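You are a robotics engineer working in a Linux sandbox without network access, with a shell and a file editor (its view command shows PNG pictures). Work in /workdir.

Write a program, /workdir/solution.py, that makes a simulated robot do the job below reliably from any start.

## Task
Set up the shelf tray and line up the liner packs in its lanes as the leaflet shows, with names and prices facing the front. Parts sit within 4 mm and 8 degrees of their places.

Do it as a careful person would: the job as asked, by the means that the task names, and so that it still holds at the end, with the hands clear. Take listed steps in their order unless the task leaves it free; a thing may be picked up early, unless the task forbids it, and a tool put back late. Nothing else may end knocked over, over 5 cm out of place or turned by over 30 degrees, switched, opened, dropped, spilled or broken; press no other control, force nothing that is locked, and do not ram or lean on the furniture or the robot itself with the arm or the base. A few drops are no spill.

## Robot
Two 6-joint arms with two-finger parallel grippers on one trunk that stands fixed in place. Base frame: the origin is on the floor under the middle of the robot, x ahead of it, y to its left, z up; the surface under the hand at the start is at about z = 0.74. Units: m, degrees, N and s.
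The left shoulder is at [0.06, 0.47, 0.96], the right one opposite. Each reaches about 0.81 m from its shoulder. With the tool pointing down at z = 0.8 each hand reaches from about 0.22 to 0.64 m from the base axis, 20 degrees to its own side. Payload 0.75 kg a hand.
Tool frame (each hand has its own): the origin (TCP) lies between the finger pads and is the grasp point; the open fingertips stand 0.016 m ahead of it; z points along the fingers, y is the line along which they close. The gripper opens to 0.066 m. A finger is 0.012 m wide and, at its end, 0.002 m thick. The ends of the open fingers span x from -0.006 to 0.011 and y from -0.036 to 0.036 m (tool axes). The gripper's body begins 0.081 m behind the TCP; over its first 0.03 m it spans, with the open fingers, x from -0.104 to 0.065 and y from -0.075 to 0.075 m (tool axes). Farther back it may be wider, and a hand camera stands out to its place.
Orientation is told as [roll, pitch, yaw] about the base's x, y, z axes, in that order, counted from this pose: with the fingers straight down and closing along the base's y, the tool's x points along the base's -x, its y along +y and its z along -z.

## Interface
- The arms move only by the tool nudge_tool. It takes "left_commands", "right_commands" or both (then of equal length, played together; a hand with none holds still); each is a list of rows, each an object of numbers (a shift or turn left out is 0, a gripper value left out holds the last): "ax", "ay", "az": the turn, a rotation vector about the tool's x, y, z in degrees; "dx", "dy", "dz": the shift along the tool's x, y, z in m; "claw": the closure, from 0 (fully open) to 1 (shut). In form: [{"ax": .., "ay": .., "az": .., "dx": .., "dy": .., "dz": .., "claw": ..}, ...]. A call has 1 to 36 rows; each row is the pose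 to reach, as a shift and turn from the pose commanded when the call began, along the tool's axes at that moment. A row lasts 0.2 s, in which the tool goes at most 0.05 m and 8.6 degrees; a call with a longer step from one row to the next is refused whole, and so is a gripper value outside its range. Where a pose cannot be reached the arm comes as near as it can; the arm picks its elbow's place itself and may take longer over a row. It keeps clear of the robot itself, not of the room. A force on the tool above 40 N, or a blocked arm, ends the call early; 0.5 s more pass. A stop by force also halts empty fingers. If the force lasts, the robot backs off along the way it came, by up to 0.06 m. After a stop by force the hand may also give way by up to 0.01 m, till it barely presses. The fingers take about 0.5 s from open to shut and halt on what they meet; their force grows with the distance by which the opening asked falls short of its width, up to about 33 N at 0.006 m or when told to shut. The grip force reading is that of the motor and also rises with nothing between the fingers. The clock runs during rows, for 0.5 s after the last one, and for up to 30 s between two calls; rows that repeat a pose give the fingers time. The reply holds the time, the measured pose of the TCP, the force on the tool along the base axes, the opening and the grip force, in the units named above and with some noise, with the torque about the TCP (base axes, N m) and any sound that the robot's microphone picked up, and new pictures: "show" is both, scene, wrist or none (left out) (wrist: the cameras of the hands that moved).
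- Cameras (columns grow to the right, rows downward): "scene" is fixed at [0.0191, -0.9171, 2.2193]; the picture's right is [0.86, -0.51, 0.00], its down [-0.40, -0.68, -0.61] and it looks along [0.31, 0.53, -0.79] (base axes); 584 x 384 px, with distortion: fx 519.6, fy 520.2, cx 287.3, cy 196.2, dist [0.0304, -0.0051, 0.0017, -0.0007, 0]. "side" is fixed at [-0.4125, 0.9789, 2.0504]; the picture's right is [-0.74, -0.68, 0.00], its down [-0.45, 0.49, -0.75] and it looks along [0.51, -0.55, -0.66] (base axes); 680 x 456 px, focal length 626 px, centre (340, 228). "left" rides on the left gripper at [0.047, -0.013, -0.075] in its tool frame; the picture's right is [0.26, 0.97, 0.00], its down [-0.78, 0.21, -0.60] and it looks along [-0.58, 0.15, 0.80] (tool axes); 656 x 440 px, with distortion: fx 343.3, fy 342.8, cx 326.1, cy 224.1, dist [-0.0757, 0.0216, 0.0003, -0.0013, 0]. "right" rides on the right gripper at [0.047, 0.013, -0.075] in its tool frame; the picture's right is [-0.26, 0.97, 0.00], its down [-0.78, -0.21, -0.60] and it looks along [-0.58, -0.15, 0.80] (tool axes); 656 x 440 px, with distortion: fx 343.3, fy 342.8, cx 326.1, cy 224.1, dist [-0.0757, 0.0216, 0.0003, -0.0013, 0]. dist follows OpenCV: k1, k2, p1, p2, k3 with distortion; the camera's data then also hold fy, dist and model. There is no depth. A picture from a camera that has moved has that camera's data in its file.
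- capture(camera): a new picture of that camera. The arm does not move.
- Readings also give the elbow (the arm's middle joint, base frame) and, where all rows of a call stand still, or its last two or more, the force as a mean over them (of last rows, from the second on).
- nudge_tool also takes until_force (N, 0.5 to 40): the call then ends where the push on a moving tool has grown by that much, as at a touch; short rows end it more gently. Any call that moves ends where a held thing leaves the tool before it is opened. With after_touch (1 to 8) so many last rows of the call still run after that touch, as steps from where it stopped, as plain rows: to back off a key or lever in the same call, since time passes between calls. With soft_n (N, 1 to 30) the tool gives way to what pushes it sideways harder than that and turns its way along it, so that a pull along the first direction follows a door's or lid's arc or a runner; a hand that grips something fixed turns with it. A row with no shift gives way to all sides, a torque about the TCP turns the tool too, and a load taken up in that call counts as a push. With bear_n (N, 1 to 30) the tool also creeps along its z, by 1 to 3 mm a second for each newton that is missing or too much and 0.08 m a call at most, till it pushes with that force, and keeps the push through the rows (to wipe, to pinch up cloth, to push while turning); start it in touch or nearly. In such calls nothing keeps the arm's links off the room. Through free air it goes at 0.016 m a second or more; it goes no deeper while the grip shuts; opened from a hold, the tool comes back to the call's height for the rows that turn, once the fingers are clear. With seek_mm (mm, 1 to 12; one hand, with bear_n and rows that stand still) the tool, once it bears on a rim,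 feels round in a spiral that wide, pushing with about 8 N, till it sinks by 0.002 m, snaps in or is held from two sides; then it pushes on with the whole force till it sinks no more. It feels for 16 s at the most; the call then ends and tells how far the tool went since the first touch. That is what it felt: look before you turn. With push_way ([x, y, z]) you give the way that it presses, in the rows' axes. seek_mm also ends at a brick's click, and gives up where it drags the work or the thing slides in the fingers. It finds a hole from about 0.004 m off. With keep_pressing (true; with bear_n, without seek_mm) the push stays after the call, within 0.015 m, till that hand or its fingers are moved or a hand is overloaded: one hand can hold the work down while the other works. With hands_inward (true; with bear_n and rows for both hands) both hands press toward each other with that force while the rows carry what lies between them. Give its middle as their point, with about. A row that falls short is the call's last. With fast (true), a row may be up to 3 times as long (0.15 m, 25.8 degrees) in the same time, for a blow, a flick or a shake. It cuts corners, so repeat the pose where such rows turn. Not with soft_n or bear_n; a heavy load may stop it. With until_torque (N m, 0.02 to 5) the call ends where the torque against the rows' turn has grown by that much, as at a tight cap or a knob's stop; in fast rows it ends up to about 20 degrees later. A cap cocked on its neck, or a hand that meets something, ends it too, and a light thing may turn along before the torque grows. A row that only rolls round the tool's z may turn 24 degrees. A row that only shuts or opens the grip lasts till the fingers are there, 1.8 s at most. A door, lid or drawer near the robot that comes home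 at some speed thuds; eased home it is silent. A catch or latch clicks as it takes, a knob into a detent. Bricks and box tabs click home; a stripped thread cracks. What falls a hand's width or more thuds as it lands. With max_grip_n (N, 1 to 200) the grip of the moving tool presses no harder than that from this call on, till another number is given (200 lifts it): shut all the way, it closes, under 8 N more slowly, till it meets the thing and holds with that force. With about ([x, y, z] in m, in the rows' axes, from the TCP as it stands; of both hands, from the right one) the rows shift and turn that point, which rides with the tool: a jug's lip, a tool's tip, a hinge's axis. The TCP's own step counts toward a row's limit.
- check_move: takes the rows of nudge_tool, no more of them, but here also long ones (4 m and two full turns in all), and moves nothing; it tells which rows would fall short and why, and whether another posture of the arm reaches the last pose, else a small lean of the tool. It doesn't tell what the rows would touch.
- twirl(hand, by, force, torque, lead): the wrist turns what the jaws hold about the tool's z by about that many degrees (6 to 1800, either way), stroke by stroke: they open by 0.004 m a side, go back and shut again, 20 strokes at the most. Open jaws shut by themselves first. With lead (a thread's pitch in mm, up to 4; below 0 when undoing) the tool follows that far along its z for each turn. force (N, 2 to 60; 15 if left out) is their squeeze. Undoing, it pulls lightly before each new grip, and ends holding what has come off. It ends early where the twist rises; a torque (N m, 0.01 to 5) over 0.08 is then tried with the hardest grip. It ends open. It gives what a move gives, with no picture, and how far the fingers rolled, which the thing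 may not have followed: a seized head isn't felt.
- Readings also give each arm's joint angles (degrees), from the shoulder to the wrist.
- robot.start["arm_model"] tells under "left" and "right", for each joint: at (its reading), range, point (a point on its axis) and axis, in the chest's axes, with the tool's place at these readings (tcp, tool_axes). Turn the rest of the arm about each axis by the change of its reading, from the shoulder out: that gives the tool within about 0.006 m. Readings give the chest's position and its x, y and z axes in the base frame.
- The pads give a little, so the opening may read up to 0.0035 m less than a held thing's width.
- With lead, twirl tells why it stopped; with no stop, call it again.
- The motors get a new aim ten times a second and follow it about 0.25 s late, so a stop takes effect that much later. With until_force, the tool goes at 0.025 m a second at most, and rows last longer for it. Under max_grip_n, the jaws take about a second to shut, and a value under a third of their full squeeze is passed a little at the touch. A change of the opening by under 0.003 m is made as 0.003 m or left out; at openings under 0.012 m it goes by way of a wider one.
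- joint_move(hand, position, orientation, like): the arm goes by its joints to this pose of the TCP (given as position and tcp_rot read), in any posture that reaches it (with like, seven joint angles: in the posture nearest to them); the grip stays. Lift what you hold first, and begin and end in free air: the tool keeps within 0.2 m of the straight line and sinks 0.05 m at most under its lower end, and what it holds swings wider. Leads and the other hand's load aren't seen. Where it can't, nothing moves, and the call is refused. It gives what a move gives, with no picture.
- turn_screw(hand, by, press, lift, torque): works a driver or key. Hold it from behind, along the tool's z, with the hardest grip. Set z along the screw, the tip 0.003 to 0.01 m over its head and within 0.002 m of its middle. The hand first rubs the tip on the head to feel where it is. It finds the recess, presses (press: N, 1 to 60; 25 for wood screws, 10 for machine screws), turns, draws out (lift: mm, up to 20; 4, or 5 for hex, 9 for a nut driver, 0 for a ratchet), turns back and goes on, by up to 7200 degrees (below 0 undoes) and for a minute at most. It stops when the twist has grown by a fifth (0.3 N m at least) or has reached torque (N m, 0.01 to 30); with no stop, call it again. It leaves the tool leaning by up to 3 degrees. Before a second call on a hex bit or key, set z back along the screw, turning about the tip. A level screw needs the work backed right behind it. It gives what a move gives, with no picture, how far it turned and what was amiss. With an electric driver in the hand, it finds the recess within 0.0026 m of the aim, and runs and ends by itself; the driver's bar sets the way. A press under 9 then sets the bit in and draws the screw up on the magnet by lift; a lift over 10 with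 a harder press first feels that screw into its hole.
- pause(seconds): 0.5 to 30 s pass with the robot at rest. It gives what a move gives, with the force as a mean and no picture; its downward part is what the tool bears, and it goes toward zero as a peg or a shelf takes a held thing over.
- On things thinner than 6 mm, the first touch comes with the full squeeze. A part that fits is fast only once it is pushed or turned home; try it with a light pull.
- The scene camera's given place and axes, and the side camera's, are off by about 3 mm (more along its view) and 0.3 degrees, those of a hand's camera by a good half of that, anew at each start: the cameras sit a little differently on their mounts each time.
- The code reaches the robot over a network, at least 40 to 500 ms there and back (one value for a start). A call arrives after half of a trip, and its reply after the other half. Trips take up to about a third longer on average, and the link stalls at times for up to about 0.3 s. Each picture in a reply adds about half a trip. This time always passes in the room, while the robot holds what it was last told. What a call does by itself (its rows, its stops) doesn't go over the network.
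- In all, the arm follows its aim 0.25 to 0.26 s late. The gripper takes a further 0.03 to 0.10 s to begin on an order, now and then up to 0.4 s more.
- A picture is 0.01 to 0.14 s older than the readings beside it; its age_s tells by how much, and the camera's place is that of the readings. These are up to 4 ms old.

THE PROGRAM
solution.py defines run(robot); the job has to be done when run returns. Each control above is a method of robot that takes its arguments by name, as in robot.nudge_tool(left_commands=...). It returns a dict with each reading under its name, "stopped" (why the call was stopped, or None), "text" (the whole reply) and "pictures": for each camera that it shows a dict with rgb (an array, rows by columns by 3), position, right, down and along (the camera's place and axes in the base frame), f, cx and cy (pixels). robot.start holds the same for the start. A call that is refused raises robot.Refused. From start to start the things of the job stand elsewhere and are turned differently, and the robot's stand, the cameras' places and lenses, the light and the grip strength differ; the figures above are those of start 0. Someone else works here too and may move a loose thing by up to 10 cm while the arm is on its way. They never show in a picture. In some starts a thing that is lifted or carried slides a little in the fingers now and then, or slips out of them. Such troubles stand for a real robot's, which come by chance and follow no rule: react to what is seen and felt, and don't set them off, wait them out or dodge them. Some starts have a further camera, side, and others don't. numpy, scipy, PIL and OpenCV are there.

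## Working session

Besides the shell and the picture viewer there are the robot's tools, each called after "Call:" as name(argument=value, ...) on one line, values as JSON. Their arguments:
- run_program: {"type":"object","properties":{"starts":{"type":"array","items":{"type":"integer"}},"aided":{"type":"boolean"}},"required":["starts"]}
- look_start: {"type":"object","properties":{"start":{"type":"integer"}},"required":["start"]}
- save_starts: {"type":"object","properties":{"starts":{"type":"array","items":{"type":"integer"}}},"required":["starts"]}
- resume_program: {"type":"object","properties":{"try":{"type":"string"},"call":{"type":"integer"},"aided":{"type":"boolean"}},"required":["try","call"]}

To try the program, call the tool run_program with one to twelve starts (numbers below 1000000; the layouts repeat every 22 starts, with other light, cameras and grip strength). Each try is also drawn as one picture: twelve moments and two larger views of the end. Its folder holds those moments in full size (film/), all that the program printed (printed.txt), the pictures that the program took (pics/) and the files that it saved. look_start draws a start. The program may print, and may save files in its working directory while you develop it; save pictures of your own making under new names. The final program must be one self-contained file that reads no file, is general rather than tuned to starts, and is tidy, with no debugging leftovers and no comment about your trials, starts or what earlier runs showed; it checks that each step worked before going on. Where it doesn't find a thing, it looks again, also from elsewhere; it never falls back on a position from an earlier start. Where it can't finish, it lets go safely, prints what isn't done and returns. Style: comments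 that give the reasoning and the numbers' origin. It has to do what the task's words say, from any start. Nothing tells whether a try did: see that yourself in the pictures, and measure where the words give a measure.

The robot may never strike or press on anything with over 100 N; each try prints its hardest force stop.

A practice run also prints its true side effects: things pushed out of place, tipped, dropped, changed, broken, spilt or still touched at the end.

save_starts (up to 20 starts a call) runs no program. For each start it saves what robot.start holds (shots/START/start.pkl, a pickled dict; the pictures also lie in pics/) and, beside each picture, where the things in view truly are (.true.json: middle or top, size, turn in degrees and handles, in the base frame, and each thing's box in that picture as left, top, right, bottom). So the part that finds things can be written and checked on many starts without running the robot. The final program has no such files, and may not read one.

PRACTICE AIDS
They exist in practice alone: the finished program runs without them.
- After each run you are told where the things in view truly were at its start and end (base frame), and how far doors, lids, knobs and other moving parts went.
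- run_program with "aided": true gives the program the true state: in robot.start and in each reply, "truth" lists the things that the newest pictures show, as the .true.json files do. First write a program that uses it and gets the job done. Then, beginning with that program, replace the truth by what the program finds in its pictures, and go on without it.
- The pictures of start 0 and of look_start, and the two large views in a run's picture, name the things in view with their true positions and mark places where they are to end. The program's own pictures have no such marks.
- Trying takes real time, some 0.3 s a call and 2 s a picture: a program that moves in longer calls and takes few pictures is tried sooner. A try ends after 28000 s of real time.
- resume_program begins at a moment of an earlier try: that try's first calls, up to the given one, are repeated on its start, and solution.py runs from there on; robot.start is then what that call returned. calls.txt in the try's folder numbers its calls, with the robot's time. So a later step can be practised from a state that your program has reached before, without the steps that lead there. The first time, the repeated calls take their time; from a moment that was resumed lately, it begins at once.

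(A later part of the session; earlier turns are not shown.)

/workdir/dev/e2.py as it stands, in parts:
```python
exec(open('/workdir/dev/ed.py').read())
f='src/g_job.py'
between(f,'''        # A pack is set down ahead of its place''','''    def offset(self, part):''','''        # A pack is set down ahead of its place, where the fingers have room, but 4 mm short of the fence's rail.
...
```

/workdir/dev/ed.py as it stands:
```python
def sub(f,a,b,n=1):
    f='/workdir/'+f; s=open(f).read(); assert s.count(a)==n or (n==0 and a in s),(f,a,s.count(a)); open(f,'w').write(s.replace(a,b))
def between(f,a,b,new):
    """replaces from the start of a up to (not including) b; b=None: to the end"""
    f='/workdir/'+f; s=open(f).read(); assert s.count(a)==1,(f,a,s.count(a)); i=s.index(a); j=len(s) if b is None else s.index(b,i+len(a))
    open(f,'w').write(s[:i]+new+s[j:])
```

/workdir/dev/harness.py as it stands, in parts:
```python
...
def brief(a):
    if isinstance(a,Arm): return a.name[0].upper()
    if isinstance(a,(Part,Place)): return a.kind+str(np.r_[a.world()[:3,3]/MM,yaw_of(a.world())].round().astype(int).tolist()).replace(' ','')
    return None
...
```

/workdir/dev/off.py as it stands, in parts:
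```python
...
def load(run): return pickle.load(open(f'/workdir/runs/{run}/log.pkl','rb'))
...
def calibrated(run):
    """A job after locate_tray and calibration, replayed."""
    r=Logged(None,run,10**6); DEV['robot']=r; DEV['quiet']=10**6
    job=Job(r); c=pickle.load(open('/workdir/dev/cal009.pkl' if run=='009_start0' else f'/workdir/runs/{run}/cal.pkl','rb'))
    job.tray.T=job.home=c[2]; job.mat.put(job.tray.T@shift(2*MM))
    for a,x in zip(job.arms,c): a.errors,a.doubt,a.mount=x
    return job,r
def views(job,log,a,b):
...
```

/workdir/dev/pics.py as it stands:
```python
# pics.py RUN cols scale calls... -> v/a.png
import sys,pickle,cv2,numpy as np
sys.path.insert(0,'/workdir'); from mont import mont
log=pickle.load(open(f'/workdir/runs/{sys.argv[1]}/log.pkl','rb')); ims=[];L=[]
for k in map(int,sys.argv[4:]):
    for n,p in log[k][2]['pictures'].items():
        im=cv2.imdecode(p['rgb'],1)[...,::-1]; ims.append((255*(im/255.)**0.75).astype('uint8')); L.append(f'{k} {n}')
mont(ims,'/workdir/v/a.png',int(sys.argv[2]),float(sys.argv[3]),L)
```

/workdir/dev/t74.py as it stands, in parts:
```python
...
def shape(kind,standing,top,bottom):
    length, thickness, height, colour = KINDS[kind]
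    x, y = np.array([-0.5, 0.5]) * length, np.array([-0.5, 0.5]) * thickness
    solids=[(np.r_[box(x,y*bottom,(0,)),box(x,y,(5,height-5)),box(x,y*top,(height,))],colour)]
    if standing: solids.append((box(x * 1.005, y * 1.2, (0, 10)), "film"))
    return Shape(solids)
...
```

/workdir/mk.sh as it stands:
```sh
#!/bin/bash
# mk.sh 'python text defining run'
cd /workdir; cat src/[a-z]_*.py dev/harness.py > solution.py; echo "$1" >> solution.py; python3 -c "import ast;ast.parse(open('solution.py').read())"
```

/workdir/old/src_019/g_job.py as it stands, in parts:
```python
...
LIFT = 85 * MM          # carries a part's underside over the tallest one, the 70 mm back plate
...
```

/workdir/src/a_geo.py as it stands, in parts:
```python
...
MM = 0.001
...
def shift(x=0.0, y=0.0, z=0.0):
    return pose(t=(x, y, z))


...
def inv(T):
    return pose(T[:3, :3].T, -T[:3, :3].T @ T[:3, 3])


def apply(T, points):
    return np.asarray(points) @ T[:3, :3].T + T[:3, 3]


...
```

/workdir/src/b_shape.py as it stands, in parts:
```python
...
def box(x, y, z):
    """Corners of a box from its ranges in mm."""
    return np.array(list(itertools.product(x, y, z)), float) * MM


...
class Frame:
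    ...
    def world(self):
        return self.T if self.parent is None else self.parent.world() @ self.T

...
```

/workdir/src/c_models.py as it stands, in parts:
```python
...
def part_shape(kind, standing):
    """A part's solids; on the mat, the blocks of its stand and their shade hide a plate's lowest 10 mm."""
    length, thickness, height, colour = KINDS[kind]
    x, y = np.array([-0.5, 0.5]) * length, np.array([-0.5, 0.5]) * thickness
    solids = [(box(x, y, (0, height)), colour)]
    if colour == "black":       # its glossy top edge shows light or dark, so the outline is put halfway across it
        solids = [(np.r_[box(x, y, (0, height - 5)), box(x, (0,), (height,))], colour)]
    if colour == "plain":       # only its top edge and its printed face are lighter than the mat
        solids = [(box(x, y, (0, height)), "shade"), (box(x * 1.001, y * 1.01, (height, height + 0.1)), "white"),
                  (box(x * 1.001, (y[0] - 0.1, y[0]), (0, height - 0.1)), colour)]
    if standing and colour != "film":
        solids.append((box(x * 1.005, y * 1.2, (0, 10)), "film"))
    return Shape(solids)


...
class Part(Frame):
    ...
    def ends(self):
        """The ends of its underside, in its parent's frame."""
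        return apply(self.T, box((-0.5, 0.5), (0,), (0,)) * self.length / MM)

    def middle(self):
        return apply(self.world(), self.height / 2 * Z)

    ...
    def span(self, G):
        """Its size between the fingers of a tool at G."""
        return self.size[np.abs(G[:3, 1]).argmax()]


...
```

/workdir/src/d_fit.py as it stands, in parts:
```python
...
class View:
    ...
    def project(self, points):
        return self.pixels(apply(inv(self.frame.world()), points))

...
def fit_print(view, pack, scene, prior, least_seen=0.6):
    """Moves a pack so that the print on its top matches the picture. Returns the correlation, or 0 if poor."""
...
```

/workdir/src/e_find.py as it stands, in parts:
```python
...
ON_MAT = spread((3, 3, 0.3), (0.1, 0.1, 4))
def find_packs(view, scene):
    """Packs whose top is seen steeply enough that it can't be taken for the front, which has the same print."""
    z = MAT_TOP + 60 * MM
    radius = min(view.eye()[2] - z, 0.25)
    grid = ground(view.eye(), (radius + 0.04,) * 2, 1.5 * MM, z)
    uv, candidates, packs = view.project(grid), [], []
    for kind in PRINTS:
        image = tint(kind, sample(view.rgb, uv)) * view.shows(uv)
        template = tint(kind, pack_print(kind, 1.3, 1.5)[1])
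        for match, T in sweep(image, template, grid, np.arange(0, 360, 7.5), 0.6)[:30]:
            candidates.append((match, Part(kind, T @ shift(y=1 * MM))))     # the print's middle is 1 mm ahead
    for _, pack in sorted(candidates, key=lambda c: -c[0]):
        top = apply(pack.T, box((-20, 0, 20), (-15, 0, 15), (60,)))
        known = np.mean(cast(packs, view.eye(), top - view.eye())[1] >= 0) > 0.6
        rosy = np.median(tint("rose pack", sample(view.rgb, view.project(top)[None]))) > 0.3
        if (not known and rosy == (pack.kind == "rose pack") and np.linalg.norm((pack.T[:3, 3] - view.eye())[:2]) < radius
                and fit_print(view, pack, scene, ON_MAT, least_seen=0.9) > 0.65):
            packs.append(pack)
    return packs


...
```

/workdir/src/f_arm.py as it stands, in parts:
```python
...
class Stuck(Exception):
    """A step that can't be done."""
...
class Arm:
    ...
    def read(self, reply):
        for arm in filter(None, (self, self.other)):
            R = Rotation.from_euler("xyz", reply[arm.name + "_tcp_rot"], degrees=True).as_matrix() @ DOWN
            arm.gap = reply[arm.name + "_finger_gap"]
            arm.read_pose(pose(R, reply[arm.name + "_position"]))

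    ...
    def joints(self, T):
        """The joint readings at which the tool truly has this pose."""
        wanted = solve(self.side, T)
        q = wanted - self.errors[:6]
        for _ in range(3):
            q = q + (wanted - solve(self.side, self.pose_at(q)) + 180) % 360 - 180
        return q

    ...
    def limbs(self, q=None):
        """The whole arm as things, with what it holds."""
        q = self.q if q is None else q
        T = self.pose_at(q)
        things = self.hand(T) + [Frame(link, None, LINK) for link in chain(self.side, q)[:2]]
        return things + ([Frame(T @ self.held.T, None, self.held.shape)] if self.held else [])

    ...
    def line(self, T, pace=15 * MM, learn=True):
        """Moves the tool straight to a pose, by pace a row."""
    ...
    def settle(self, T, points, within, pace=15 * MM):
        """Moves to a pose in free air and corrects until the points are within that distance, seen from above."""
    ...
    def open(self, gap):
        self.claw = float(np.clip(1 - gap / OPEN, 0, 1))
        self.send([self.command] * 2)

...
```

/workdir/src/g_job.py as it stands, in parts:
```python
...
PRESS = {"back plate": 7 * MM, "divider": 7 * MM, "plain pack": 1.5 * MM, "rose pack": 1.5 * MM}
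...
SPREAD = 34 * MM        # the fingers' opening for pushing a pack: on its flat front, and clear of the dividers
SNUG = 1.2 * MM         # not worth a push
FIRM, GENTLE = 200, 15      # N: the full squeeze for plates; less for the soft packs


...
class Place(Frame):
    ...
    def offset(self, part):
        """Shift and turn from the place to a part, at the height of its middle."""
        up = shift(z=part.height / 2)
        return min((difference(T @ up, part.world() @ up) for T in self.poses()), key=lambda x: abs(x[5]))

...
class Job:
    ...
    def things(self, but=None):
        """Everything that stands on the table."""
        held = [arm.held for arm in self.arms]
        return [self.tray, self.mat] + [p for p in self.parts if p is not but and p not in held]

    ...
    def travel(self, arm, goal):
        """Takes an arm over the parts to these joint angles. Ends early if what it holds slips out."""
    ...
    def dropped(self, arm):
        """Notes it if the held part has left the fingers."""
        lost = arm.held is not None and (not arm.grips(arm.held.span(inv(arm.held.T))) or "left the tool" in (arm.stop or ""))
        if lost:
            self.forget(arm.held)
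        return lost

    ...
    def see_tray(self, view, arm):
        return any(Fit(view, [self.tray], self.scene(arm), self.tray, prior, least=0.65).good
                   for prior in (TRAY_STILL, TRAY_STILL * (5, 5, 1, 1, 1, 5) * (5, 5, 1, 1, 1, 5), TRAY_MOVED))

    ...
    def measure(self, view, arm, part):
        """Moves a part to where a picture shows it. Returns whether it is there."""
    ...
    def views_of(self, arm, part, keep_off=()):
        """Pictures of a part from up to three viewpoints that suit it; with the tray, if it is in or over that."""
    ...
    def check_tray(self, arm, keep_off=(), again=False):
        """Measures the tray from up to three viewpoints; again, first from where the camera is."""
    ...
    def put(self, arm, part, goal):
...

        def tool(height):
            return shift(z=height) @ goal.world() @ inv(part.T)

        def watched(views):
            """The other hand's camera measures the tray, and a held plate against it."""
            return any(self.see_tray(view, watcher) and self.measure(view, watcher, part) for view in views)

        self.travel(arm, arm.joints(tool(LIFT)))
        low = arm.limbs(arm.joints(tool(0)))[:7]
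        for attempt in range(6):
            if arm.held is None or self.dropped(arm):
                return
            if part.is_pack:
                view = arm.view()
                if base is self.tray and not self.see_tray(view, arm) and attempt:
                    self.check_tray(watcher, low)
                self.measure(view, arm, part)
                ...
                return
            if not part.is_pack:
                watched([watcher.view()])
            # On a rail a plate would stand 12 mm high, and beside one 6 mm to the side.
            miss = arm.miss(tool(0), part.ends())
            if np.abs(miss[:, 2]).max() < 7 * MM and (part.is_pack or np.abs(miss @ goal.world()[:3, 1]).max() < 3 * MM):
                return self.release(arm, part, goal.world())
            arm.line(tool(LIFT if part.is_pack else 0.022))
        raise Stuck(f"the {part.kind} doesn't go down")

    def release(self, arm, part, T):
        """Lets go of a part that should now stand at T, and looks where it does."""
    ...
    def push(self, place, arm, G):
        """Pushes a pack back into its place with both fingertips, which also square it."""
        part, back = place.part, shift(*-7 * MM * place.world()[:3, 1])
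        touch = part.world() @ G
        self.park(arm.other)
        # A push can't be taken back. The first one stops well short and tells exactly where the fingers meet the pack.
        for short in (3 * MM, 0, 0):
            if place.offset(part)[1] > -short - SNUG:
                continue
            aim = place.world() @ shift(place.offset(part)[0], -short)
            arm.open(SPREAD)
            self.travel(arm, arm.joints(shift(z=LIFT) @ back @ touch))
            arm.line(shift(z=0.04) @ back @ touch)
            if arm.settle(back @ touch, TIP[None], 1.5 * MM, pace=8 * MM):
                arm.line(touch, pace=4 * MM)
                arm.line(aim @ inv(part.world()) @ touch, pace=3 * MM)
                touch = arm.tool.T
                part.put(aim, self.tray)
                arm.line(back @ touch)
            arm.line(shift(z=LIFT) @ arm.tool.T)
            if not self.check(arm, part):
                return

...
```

```bash
cd /workdir; python3 - <<'E'
exec(open('dev/ed.py').read())
g='src/g_job.py'
sub(g,"SNUG = 1.2 * MM         # not worth a push\n","SNUG = 1.2 * MM         # not worth a push\nCREEP = 0.7 * MM        # how far the packs stay behind when the tray is pushed back under them\n")
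sub(g,"shift(place.offset(part)[0], -short)","shift(place.offset(part)[0], CREEP - short)")
between(g,"        self.travel(arm, arm.joints(tool(LIFT)))\n        low =","        raise Stuck(f\"the {part.kind} doesn't go down\")",'''        low, aside = arm.limbs(arm.joints(tool(0)))[:7], 0
        for attempt in range(6):
            if not (attempt and arm.command_known):     # after a stop by force, the approach begins anew
                self.travel(arm, arm.joints(tool(LIFT)))
            if arm.held is None or self.dropped(arm):
                return
            if part.is_pack:
                view = arm.view()
                if base is self.tray and not self.see_tray(view, arm) and attempt:
                    self.check_tray(watcher, low)
                self.measure(view, arm, part)
                arm.settle(tool(0.07), part.ends(), 1.5 * MM)
            elif attempt % 3 == 0:
                arm.line(tool(0.035))
                watched(self.views_of(watcher, part, low))
            if arm.command_known:
                arm.settle(tool(0.017, aside), part.ends(), 0.7 * MM, pace=8 * MM)
            if arm.command_known:
                arm.line(tool(-PRESS.get(part.kind, 4 * MM), aside), pace=4 * MM, learn=False)
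            if self.dropped(arm):
                return
            if not part.is_pack:
                watched([watcher.view()])
            # On a rail a plate would stand 12 mm high, and beside one 6 mm to the side.
            miss = arm.miss(tool(0), part.ends()) @ goal.world()[:3, :3]
            if np.abs(miss[:, 2]).max() < 7 * MM and (part.is_pack or np.abs(miss[:, 1]).max() < 3 * MM):
                return self.release(arm, part, goal.world())
            if not part.is_pack:    # it has come down on that side of its slot to which it then slid
                aside = np.clip(aside - np.clip(miss[:, 1].mean() / 3, -0.7 * MM, 0.7 * MM), -1.4 * MM, 1.4 * MM)
            arm.line(tool(LIFT if part.is_pack else 0.022))
''')
sub(g,'''        def tool(height):
            return shift(z=height) @ goal.world() @ inv(part.T)''','''        def tool(height, aside=0):
            return shift(z=height) @ goal.world() @ shift(y=aside) @ inv(part.T)''')
c='src/c_models.py'
sub(c,'''    if colour == "black":  ''','''    if colour in ("teal", "yellow"):        # the lower edge is bevelled
        solids = [(np.r_[box(x, y / 5, (0,)), box(x, y, (5, height))], colour)]
    if colour == "black":  ''')
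sub(c,'''        """Its size between the fingers of a tool at G."""
        return self.size[np.abs(G[:3, 1]).argmax()]''','''        """Its size between the fingers of a tool at G; if these lean, one tip and the other's pad meet it."""
        square = np.abs(G[:3, 1])
        return self.size[square.argmax()] + self.is_pack * 12 * MM * np.sqrt(max(1 - square.max() ** 2, 0))''')
E
grep -n "miss = arm.miss" src/g_job.py; sed -n '/def put/,/def release/p' src/g_job.py | head -20
```

```text
658:            miss = arm.miss(tool(0), part.ends()) @ goal.world()[:3, :3]
    def put(self, arm, part, goal):
        """Sets the held part down at a pose in the tray or on the mat, and lets go."""
        base, watcher = self.base_under(goal), arm.other
        goal = Frame(inv(base.world()) @ goal, base)

        def tool(height, aside=0):
            return shift(z=height) @ goal.world() @ shift(y=aside) @ inv(part.T)

        def watched(views):
            """The other hand's camera measures the tray, and a held plate against it."""
            return any(self.see_tray(view, watcher) and self.measure(view, watcher, part) for view in views)

        low, aside = arm.limbs(arm.joints(tool(0)))[:7], 0
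        for attempt in range(6):
            if not (attempt and arm.command_known):     # after a stop by force, the approach begins anew
                self.travel(arm, arm.joints(tool(LIFT)))
            if arm.held is None or self.dropped(arm):
                return
            if part.is_pack:
                view = arm.view()
```

```bash
cd /workdir; python3 - <<'E'
exec(open('dev/ed.py').read())
g='src/g_job.py'
sub(g,'''            miss = arm.miss(tool(0), part.ends()) @ goal.world()[:3, :3]
            if np.abs(miss[:, 2]).max() < 7 * MM and (part.is_pack or np.abs(miss[:, 1]).max() < 3 * MM):
                return self.release(arm, part, goal.world())
            if not part.is_pack:    # it has come down on that side of its slot to which it then slid
                aside = np.clip(aside - np.clip(miss[:, 1].mean() / 3, -0.7 * MM, 0.7 * MM), -1.4 * MM, 1.4 * MM)
''','''            miss = arm.miss(tool(0), part.ends())
            across = miss @ goal.world()[:3, 1] * (not part.is_pack)
            if np.abs(miss[:, 2]).max() < 7 * MM and np.abs(across).max() < 3 * MM:
                return self.release(arm, part, goal.world())
            # It came down on that side of its slot to which it then slid.
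            aside = np.clip(aside - np.clip(across.mean() / 3, -0.7 * MM, 0.7 * MM), -1.4 * MM, 1.4 * MM)
''')
E
./mk.sh 'def run(robot): dev_run(robot,main,draw=save_fit,bad=1)'; grep -n "grasp L\|grasp R\|FORGET\|survey" runs/030_start14/printed.txt | sed -n 5,30p | cut -c1-150
```

```text
42:[172] grasp L divider[435,-43,753,0] tip [-36.8   0.   22. ] tilt 36 lean -0 cam 0.6
46:[199] grasp R divider[585,-112,748,0] tip [-36.8   0.   22. ] tilt 30 lean -0 cam 0.5
50:[251] grasp R divider[585,-163,748,0] tip [ 0.  0. 22.] tilt 18 lean -0 cam 0.3
54:[277] grasp L plain pack[444,318,748,-93] tip [ 0.  0. 39.] tilt 18 lean -0 cam 0.3
57:[287] grasp L plain pack[444,318,748,-93] tip [ 0.  0. 39.] tilt 24 lean -0 cam 0.4
62:[295] FORGET plain pack[444,318,748,-93] 
64:[295] survey -> 15 missing []
65:[295] grasp L plain pack[549,318,748,-90] tip [ 0.  0. 39.] tilt 18 lean -0 cam 0.3
70:[342] grasp L plain pack[655,424,748,-86] tip [ 0.   0.  32.4] tilt 0 lean 15 cam 0.0
75:[387] grasp L plain pack[655,212,748,-85] tip [ 0.   0.  32.4] tilt 18 lean -14 cam 0.3
79:[409] grasp L plain pack[393,88,754,-90] tip [ 0.  0. 50.] tilt 0 lean 0 cam 0.0
83:[448] FORGET rose pack[637,336,748,-173] 
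84:[448] FORGET rose pack[444,212,748,-97] 
85:[448] FORGET rose pack[549,424,748,-91] 
86:[448] FORGET plain pack[736,118,747,119] 
87:[448] FORGET rose pack[540,195,748,169] 
89:[482] survey -> 15 missing []
90:[482] grasp L plain pack[470,390,748,-90] tip [ 0.  0. 39.] tilt 6 lean 0 cam -0.1
95:[526] grasp L rose pack[550,421,748,-90] tip [ 0.   0.  32.4] tilt 18 lean -14 cam 0.3
100:[570] grasp L rose pack[444,212,748,-96] tip [ 0.  0. 39.] tilt 24 lean -0 cam 0.4
105:[618] grasp L rose pack[539,194,748,168] tip [ 0.   0.  32.4] tilt 0 lean -15 cam -0.0
109:[644] grasp L rose pack[392,-1,754,-90] tip [ 0.  0. 50.] tilt 12 lean -0 cam 0.2
113:[671] grasp L rose pack[634,335,748,-174] tip [ 0.  0. 39.] tilt -12 lean 0 cam -0.2
116:[694] grasp L rose pack[429,212,748,-90] tip [ 0.  0. 39.] tilt 0 lean 0 cam 0.0
136:[789] grasp R fence[585,-323,748,0] tip [ 0.  0. 24.] tilt 24 lean -0 cam 0.4
140:[815] grasp R plain ticket[415,-264,748,-90] tip [ 0.  0. 22.] tilt -12 lean 0 cam 0.2
```

```bash
cd /workdir; sed -n 54,65p runs/030_start14/printed.txt | cut -c1-200; python3 dev/pics.py 030_start14 3 0.8 288 289 290 291 292 293 294 295
```

```text
[277] grasp L plain pack[444,318,748,-93] tip [ 0.  0. 39.] tilt 18 lean -0 cam 0.3
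[285]    measure l False plain pack[444,318,748,-93]  true-est [30.1 75.5  0.5] yaw -91.0 tilt 0
[287]   picked False gap 66.0
[287] grasp L plain pack[444,318,748,-93] tip [ 0.  0. 39.] tilt 24 lean -0 cam 0.4
[289]    measure l False plain pack[444,318,748,-93]  true-est [30.1 75.5  0.5] yaw -91.0 tilt 0
[291]    measure l False plain pack[444,318,748,-93]  true-est [30.1 75.5  0.5] yaw -91.0 tilt 0
[293]    measure l False plain pack[444,318,748,-93]  true-est [30.1 75.5  0.5] yaw -91.0 tilt 0
[295]    measure l False plain pack[444,318,748,-93]  true-est [30.1 75.5  0.5] yaw -91.0 tilt 0
[295] FORGET plain pack[444,318,748,-93] 
[295]   picked False gap 66.0
[295] survey -> 15 missing []
[295] grasp L plain pack[549,318,748,-90] tip [ 0.  0. 39.] tilt 18 lean -0 cam 0.3
```

View /workdir/v/a.png

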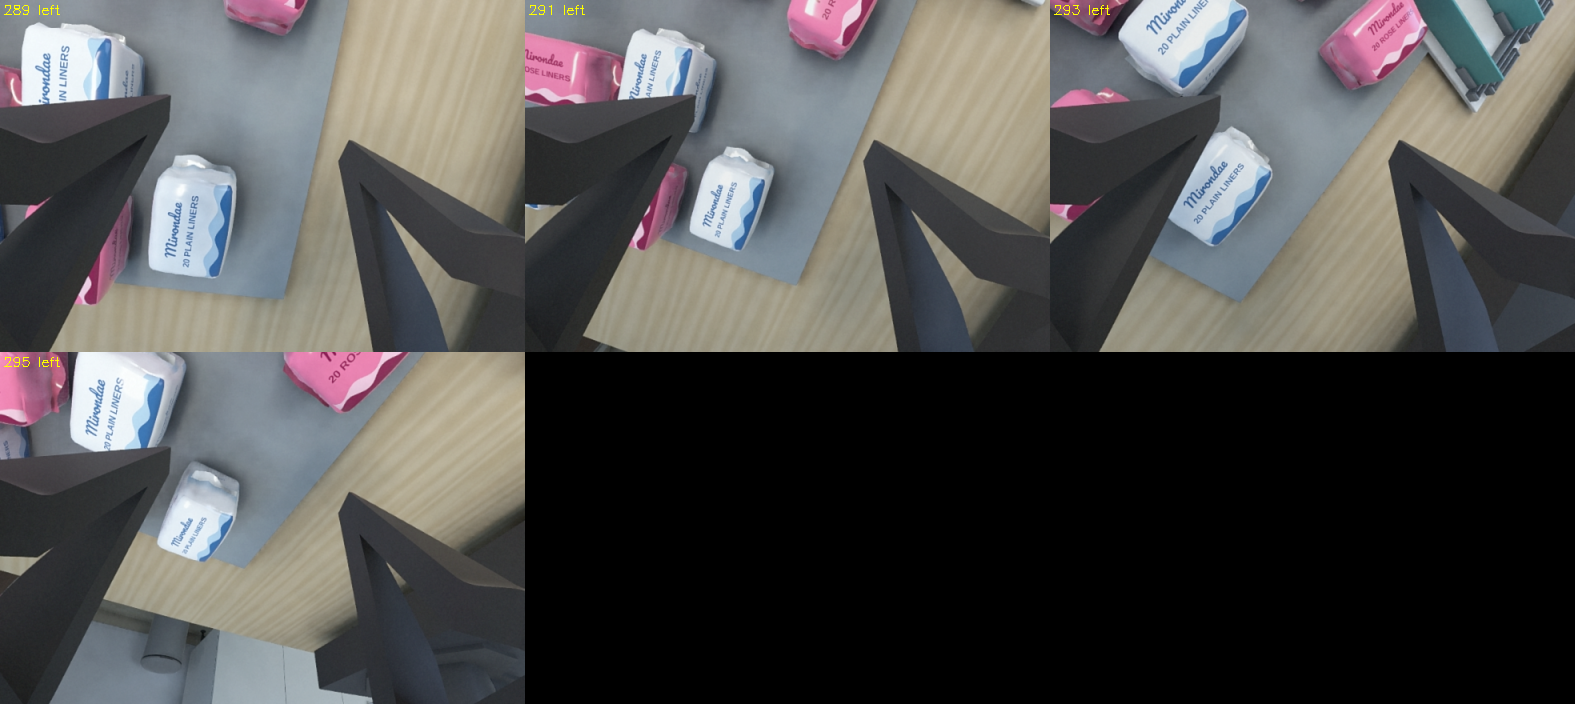

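```bash
cd /workdir; cat > dev/t77.py <<'E'
exec(open('/workdir/dev/off.py').read())
run=sys.argv[1]
job,r=calibrated(run); log=load(run)
a=int([l for l in open(f'/workdir/runs/{run}/printed.txt') if 'calibrated right' in l][0].split(']')[0][1:])
b=int([l for l in open(f'/workdir/runs/{run}/printed.txt') if 'survey ->' in l][0].split(']')[0][1:])
job.arms[0].read(log[a-1][2])
_fp=fit_print
for k,arm,view in views(job,log,a+1,b+1):
    for p in find_packs(view,job.things()[:2]):
        tr=log[k][2]['truth']; d=min(np.linalg.norm(t['centre']-p.middle()) for t in tr if 'pack' in t['name']) if any('pack' in t['name'] for t in tr) else 9
        s=fit_print(view,p,job.things()[:2],ON_MAT,.9)
        print(k,arm.name,brief(p),'score %.2f'%s,'d %.0f'%(d/MM))
        if d>.02:
            im=view.rgb[...,::-1].astype('uint8').copy()
            for u in view.project(apply(p.world(),p.shape.corners)): cv2.circle(im,tuple(u.astype(int)),3,(0,0,255),-1)
            cv2.imwrite('/workdir/v/a.png',im)
E
python3 dev/t77.py 030_start14
```

```text
40 left plain pack[549,318,749,-90] score 0.90 d 4
40 left rose pack[637,336,748,-173] score 0.94 d 3
40 left rose pack[444,212,748,-97] score 0.81 d 5
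45 left plain pack[549,318,748,-90] score 0.90 d 4
45 left plain pack[655,424,748,-86] score 0.90 d 4
45 left plain pack[444,318,748,-93] score 0.91 d 4
45 left rose pack[549,424,748,-91] score 0.94 d 4
45 left rose pack[636,336,748,-173] score 0.90 d 3
45 left rose pack[444,213,748,-97] score 0.80 d 4
49 left plain pack[550,317,748,-90] score 0.89 d 4
49 left plain pack[444,317,748,-93] score 0.91 d 5
49 left rose pack[550,423,748,-91] score 0.88 d 4
53 left plain pack[549,318,748,-90] score 0.92 d 4
53 left plain pack[655,423,748,-86] score 0.91 d 4
53 left plain pack[655,212,748,-85] score 0.88 d 4
53 left plain pack[444,317,749,-93] score 0.91 d 5
53 left plain pack[736,118,747,119] score 0.00 d 124
53 left rose pack[540,195,748,170] score 0.91 d 5
53 left rose pack[444,212,748,-96] score 0.82 d 4
56 left plain pack[549,319,748,-89] score 0.87 d 4
56 left rose pack[636,336,748,-174] score 0.88 d 4
62 left plain pack[654,424,748,-85] score 0.84 d 4
62 left rose pack[636,336,748,-174] score 0.84 d 4
67 left plain pack[550,318,748,-90] score 0.86 d 4
67 left plain pack[445,317,748,-94] score 0.87 d 4
67 left rose pack[549,423,748,-92] score 0.88 d 4
```

View /workdir/v/a.png

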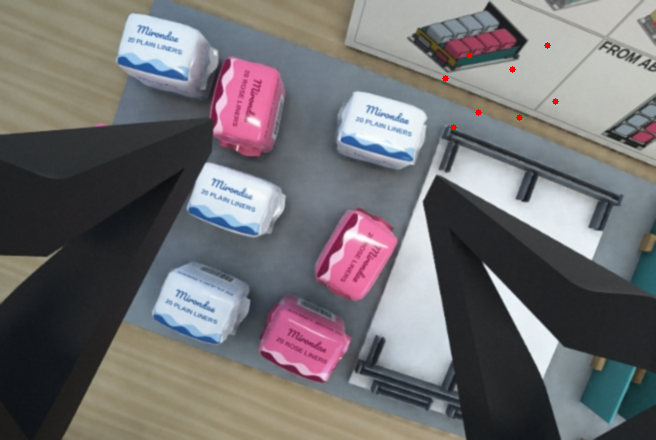

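```bash
cd /workdir; cat > dev/t78.py <<'E'
exec(open('/workdir/dev/off.py').read())
np.set_printoptions(precision=2)
_fp=fit_print; last=[]
def fit_print(view,pack,*a,**k):
    s=_fp(view,pack,*a,**k); pack.score=s; return s
for run in [f.split('/')[-1] for a in sys.argv[1:] for f in sorted(glob.glob(f'/workdir/runs/{a}*'))]:
    job,r=calibrated(run); log=load(run)
    a=int([l for l in open(f'/workdir/runs/{run}/printed.txt') if 'calibrated right' in l][0].split(']')[0][1:])
    b=int([l for l in open(f'/workdir/runs/{run}/printed.txt') if 'survey ->' in l][0].split(']')[0][1:])
    job.arms[0].read(next(log[k][2] for k in range(a,0,-1) if 'left_position' in log[k][2])); good=[];bad=[]
    for k,arm,view in views(job,log,a+1,b+1):
        for p in find_packs(view,job.things()[:2]):
            tr=log[k][2]['truth']; d=min([np.linalg.norm(t['centre']-p.middle()) for t in tr if 'pack' in t['name']]+[9])
            (good if d<.015 else bad).append(p.score)
    print(run,len(good),np.sort(good)[:5],'bad',bad,flush=True)
E
(python3 dev/t78.py 030 > /tmp/a.txt &) ; python3 dev/t78.py 028 026_start5 026_start6; sleep 5; cat /tmp/a.txt
```

```text
028_start1 32 [0.79 0.79 0.79 0.8  0.8 ] bad []
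028_start10 18 [0.77 0.78 0.79 0.79 0.8 ] bad []
028_start12 17 [0.79 0.83 0.85 0.86 0.86] bad []
028_start7 28 [0.78 0.78 0.79 0.8  0.82] bad []
028_start8 23 [0.77 0.79 0.8  0.81 0.82] bad []
028_start9 33 [0.7  0.8  0.82 0.82 0.83] bad []
026_start5 21 [0.79 0.8  0.81 0.82 0.82] bad []
026_start6 22 [0.74 0.79 0.8  0.81 0.82] bad []
030_start10 21 [0.77 0.78 0.79 0.8  0.81] bad []
030_start12 22 [0.79 0.83 0.84 0.84 0.86] bad []
030_start13 21 [0.8  0.81 0.83 0.84 0.85] bad []
030_start14 25 [0.8  0.81 0.82 0.83 0.84] bad [np.float64(0.6584812152248299)]
030_start15 19 [0.81 0.81 0.82 0.85 0.85] bad []
030_start16 25 [0.79 0.8  0.81 0.81 0.82] bad []
```

```bash
cd /workdir; sed -i 's/least_seen=0.9) > 0.65):/least_seen=0.9) > 0.72):/' src/e_find.py; grep -n "0.72" src/e_find.py; ./mk.sh 'def run(robot): dev_run(robot,main,draw=save_fit,bad=1)'; cp -r src old/src_031
```

```text
63:                and fit_print(view, pack, scene, ON_MAT, least_seen=0.9) > 0.72):
```

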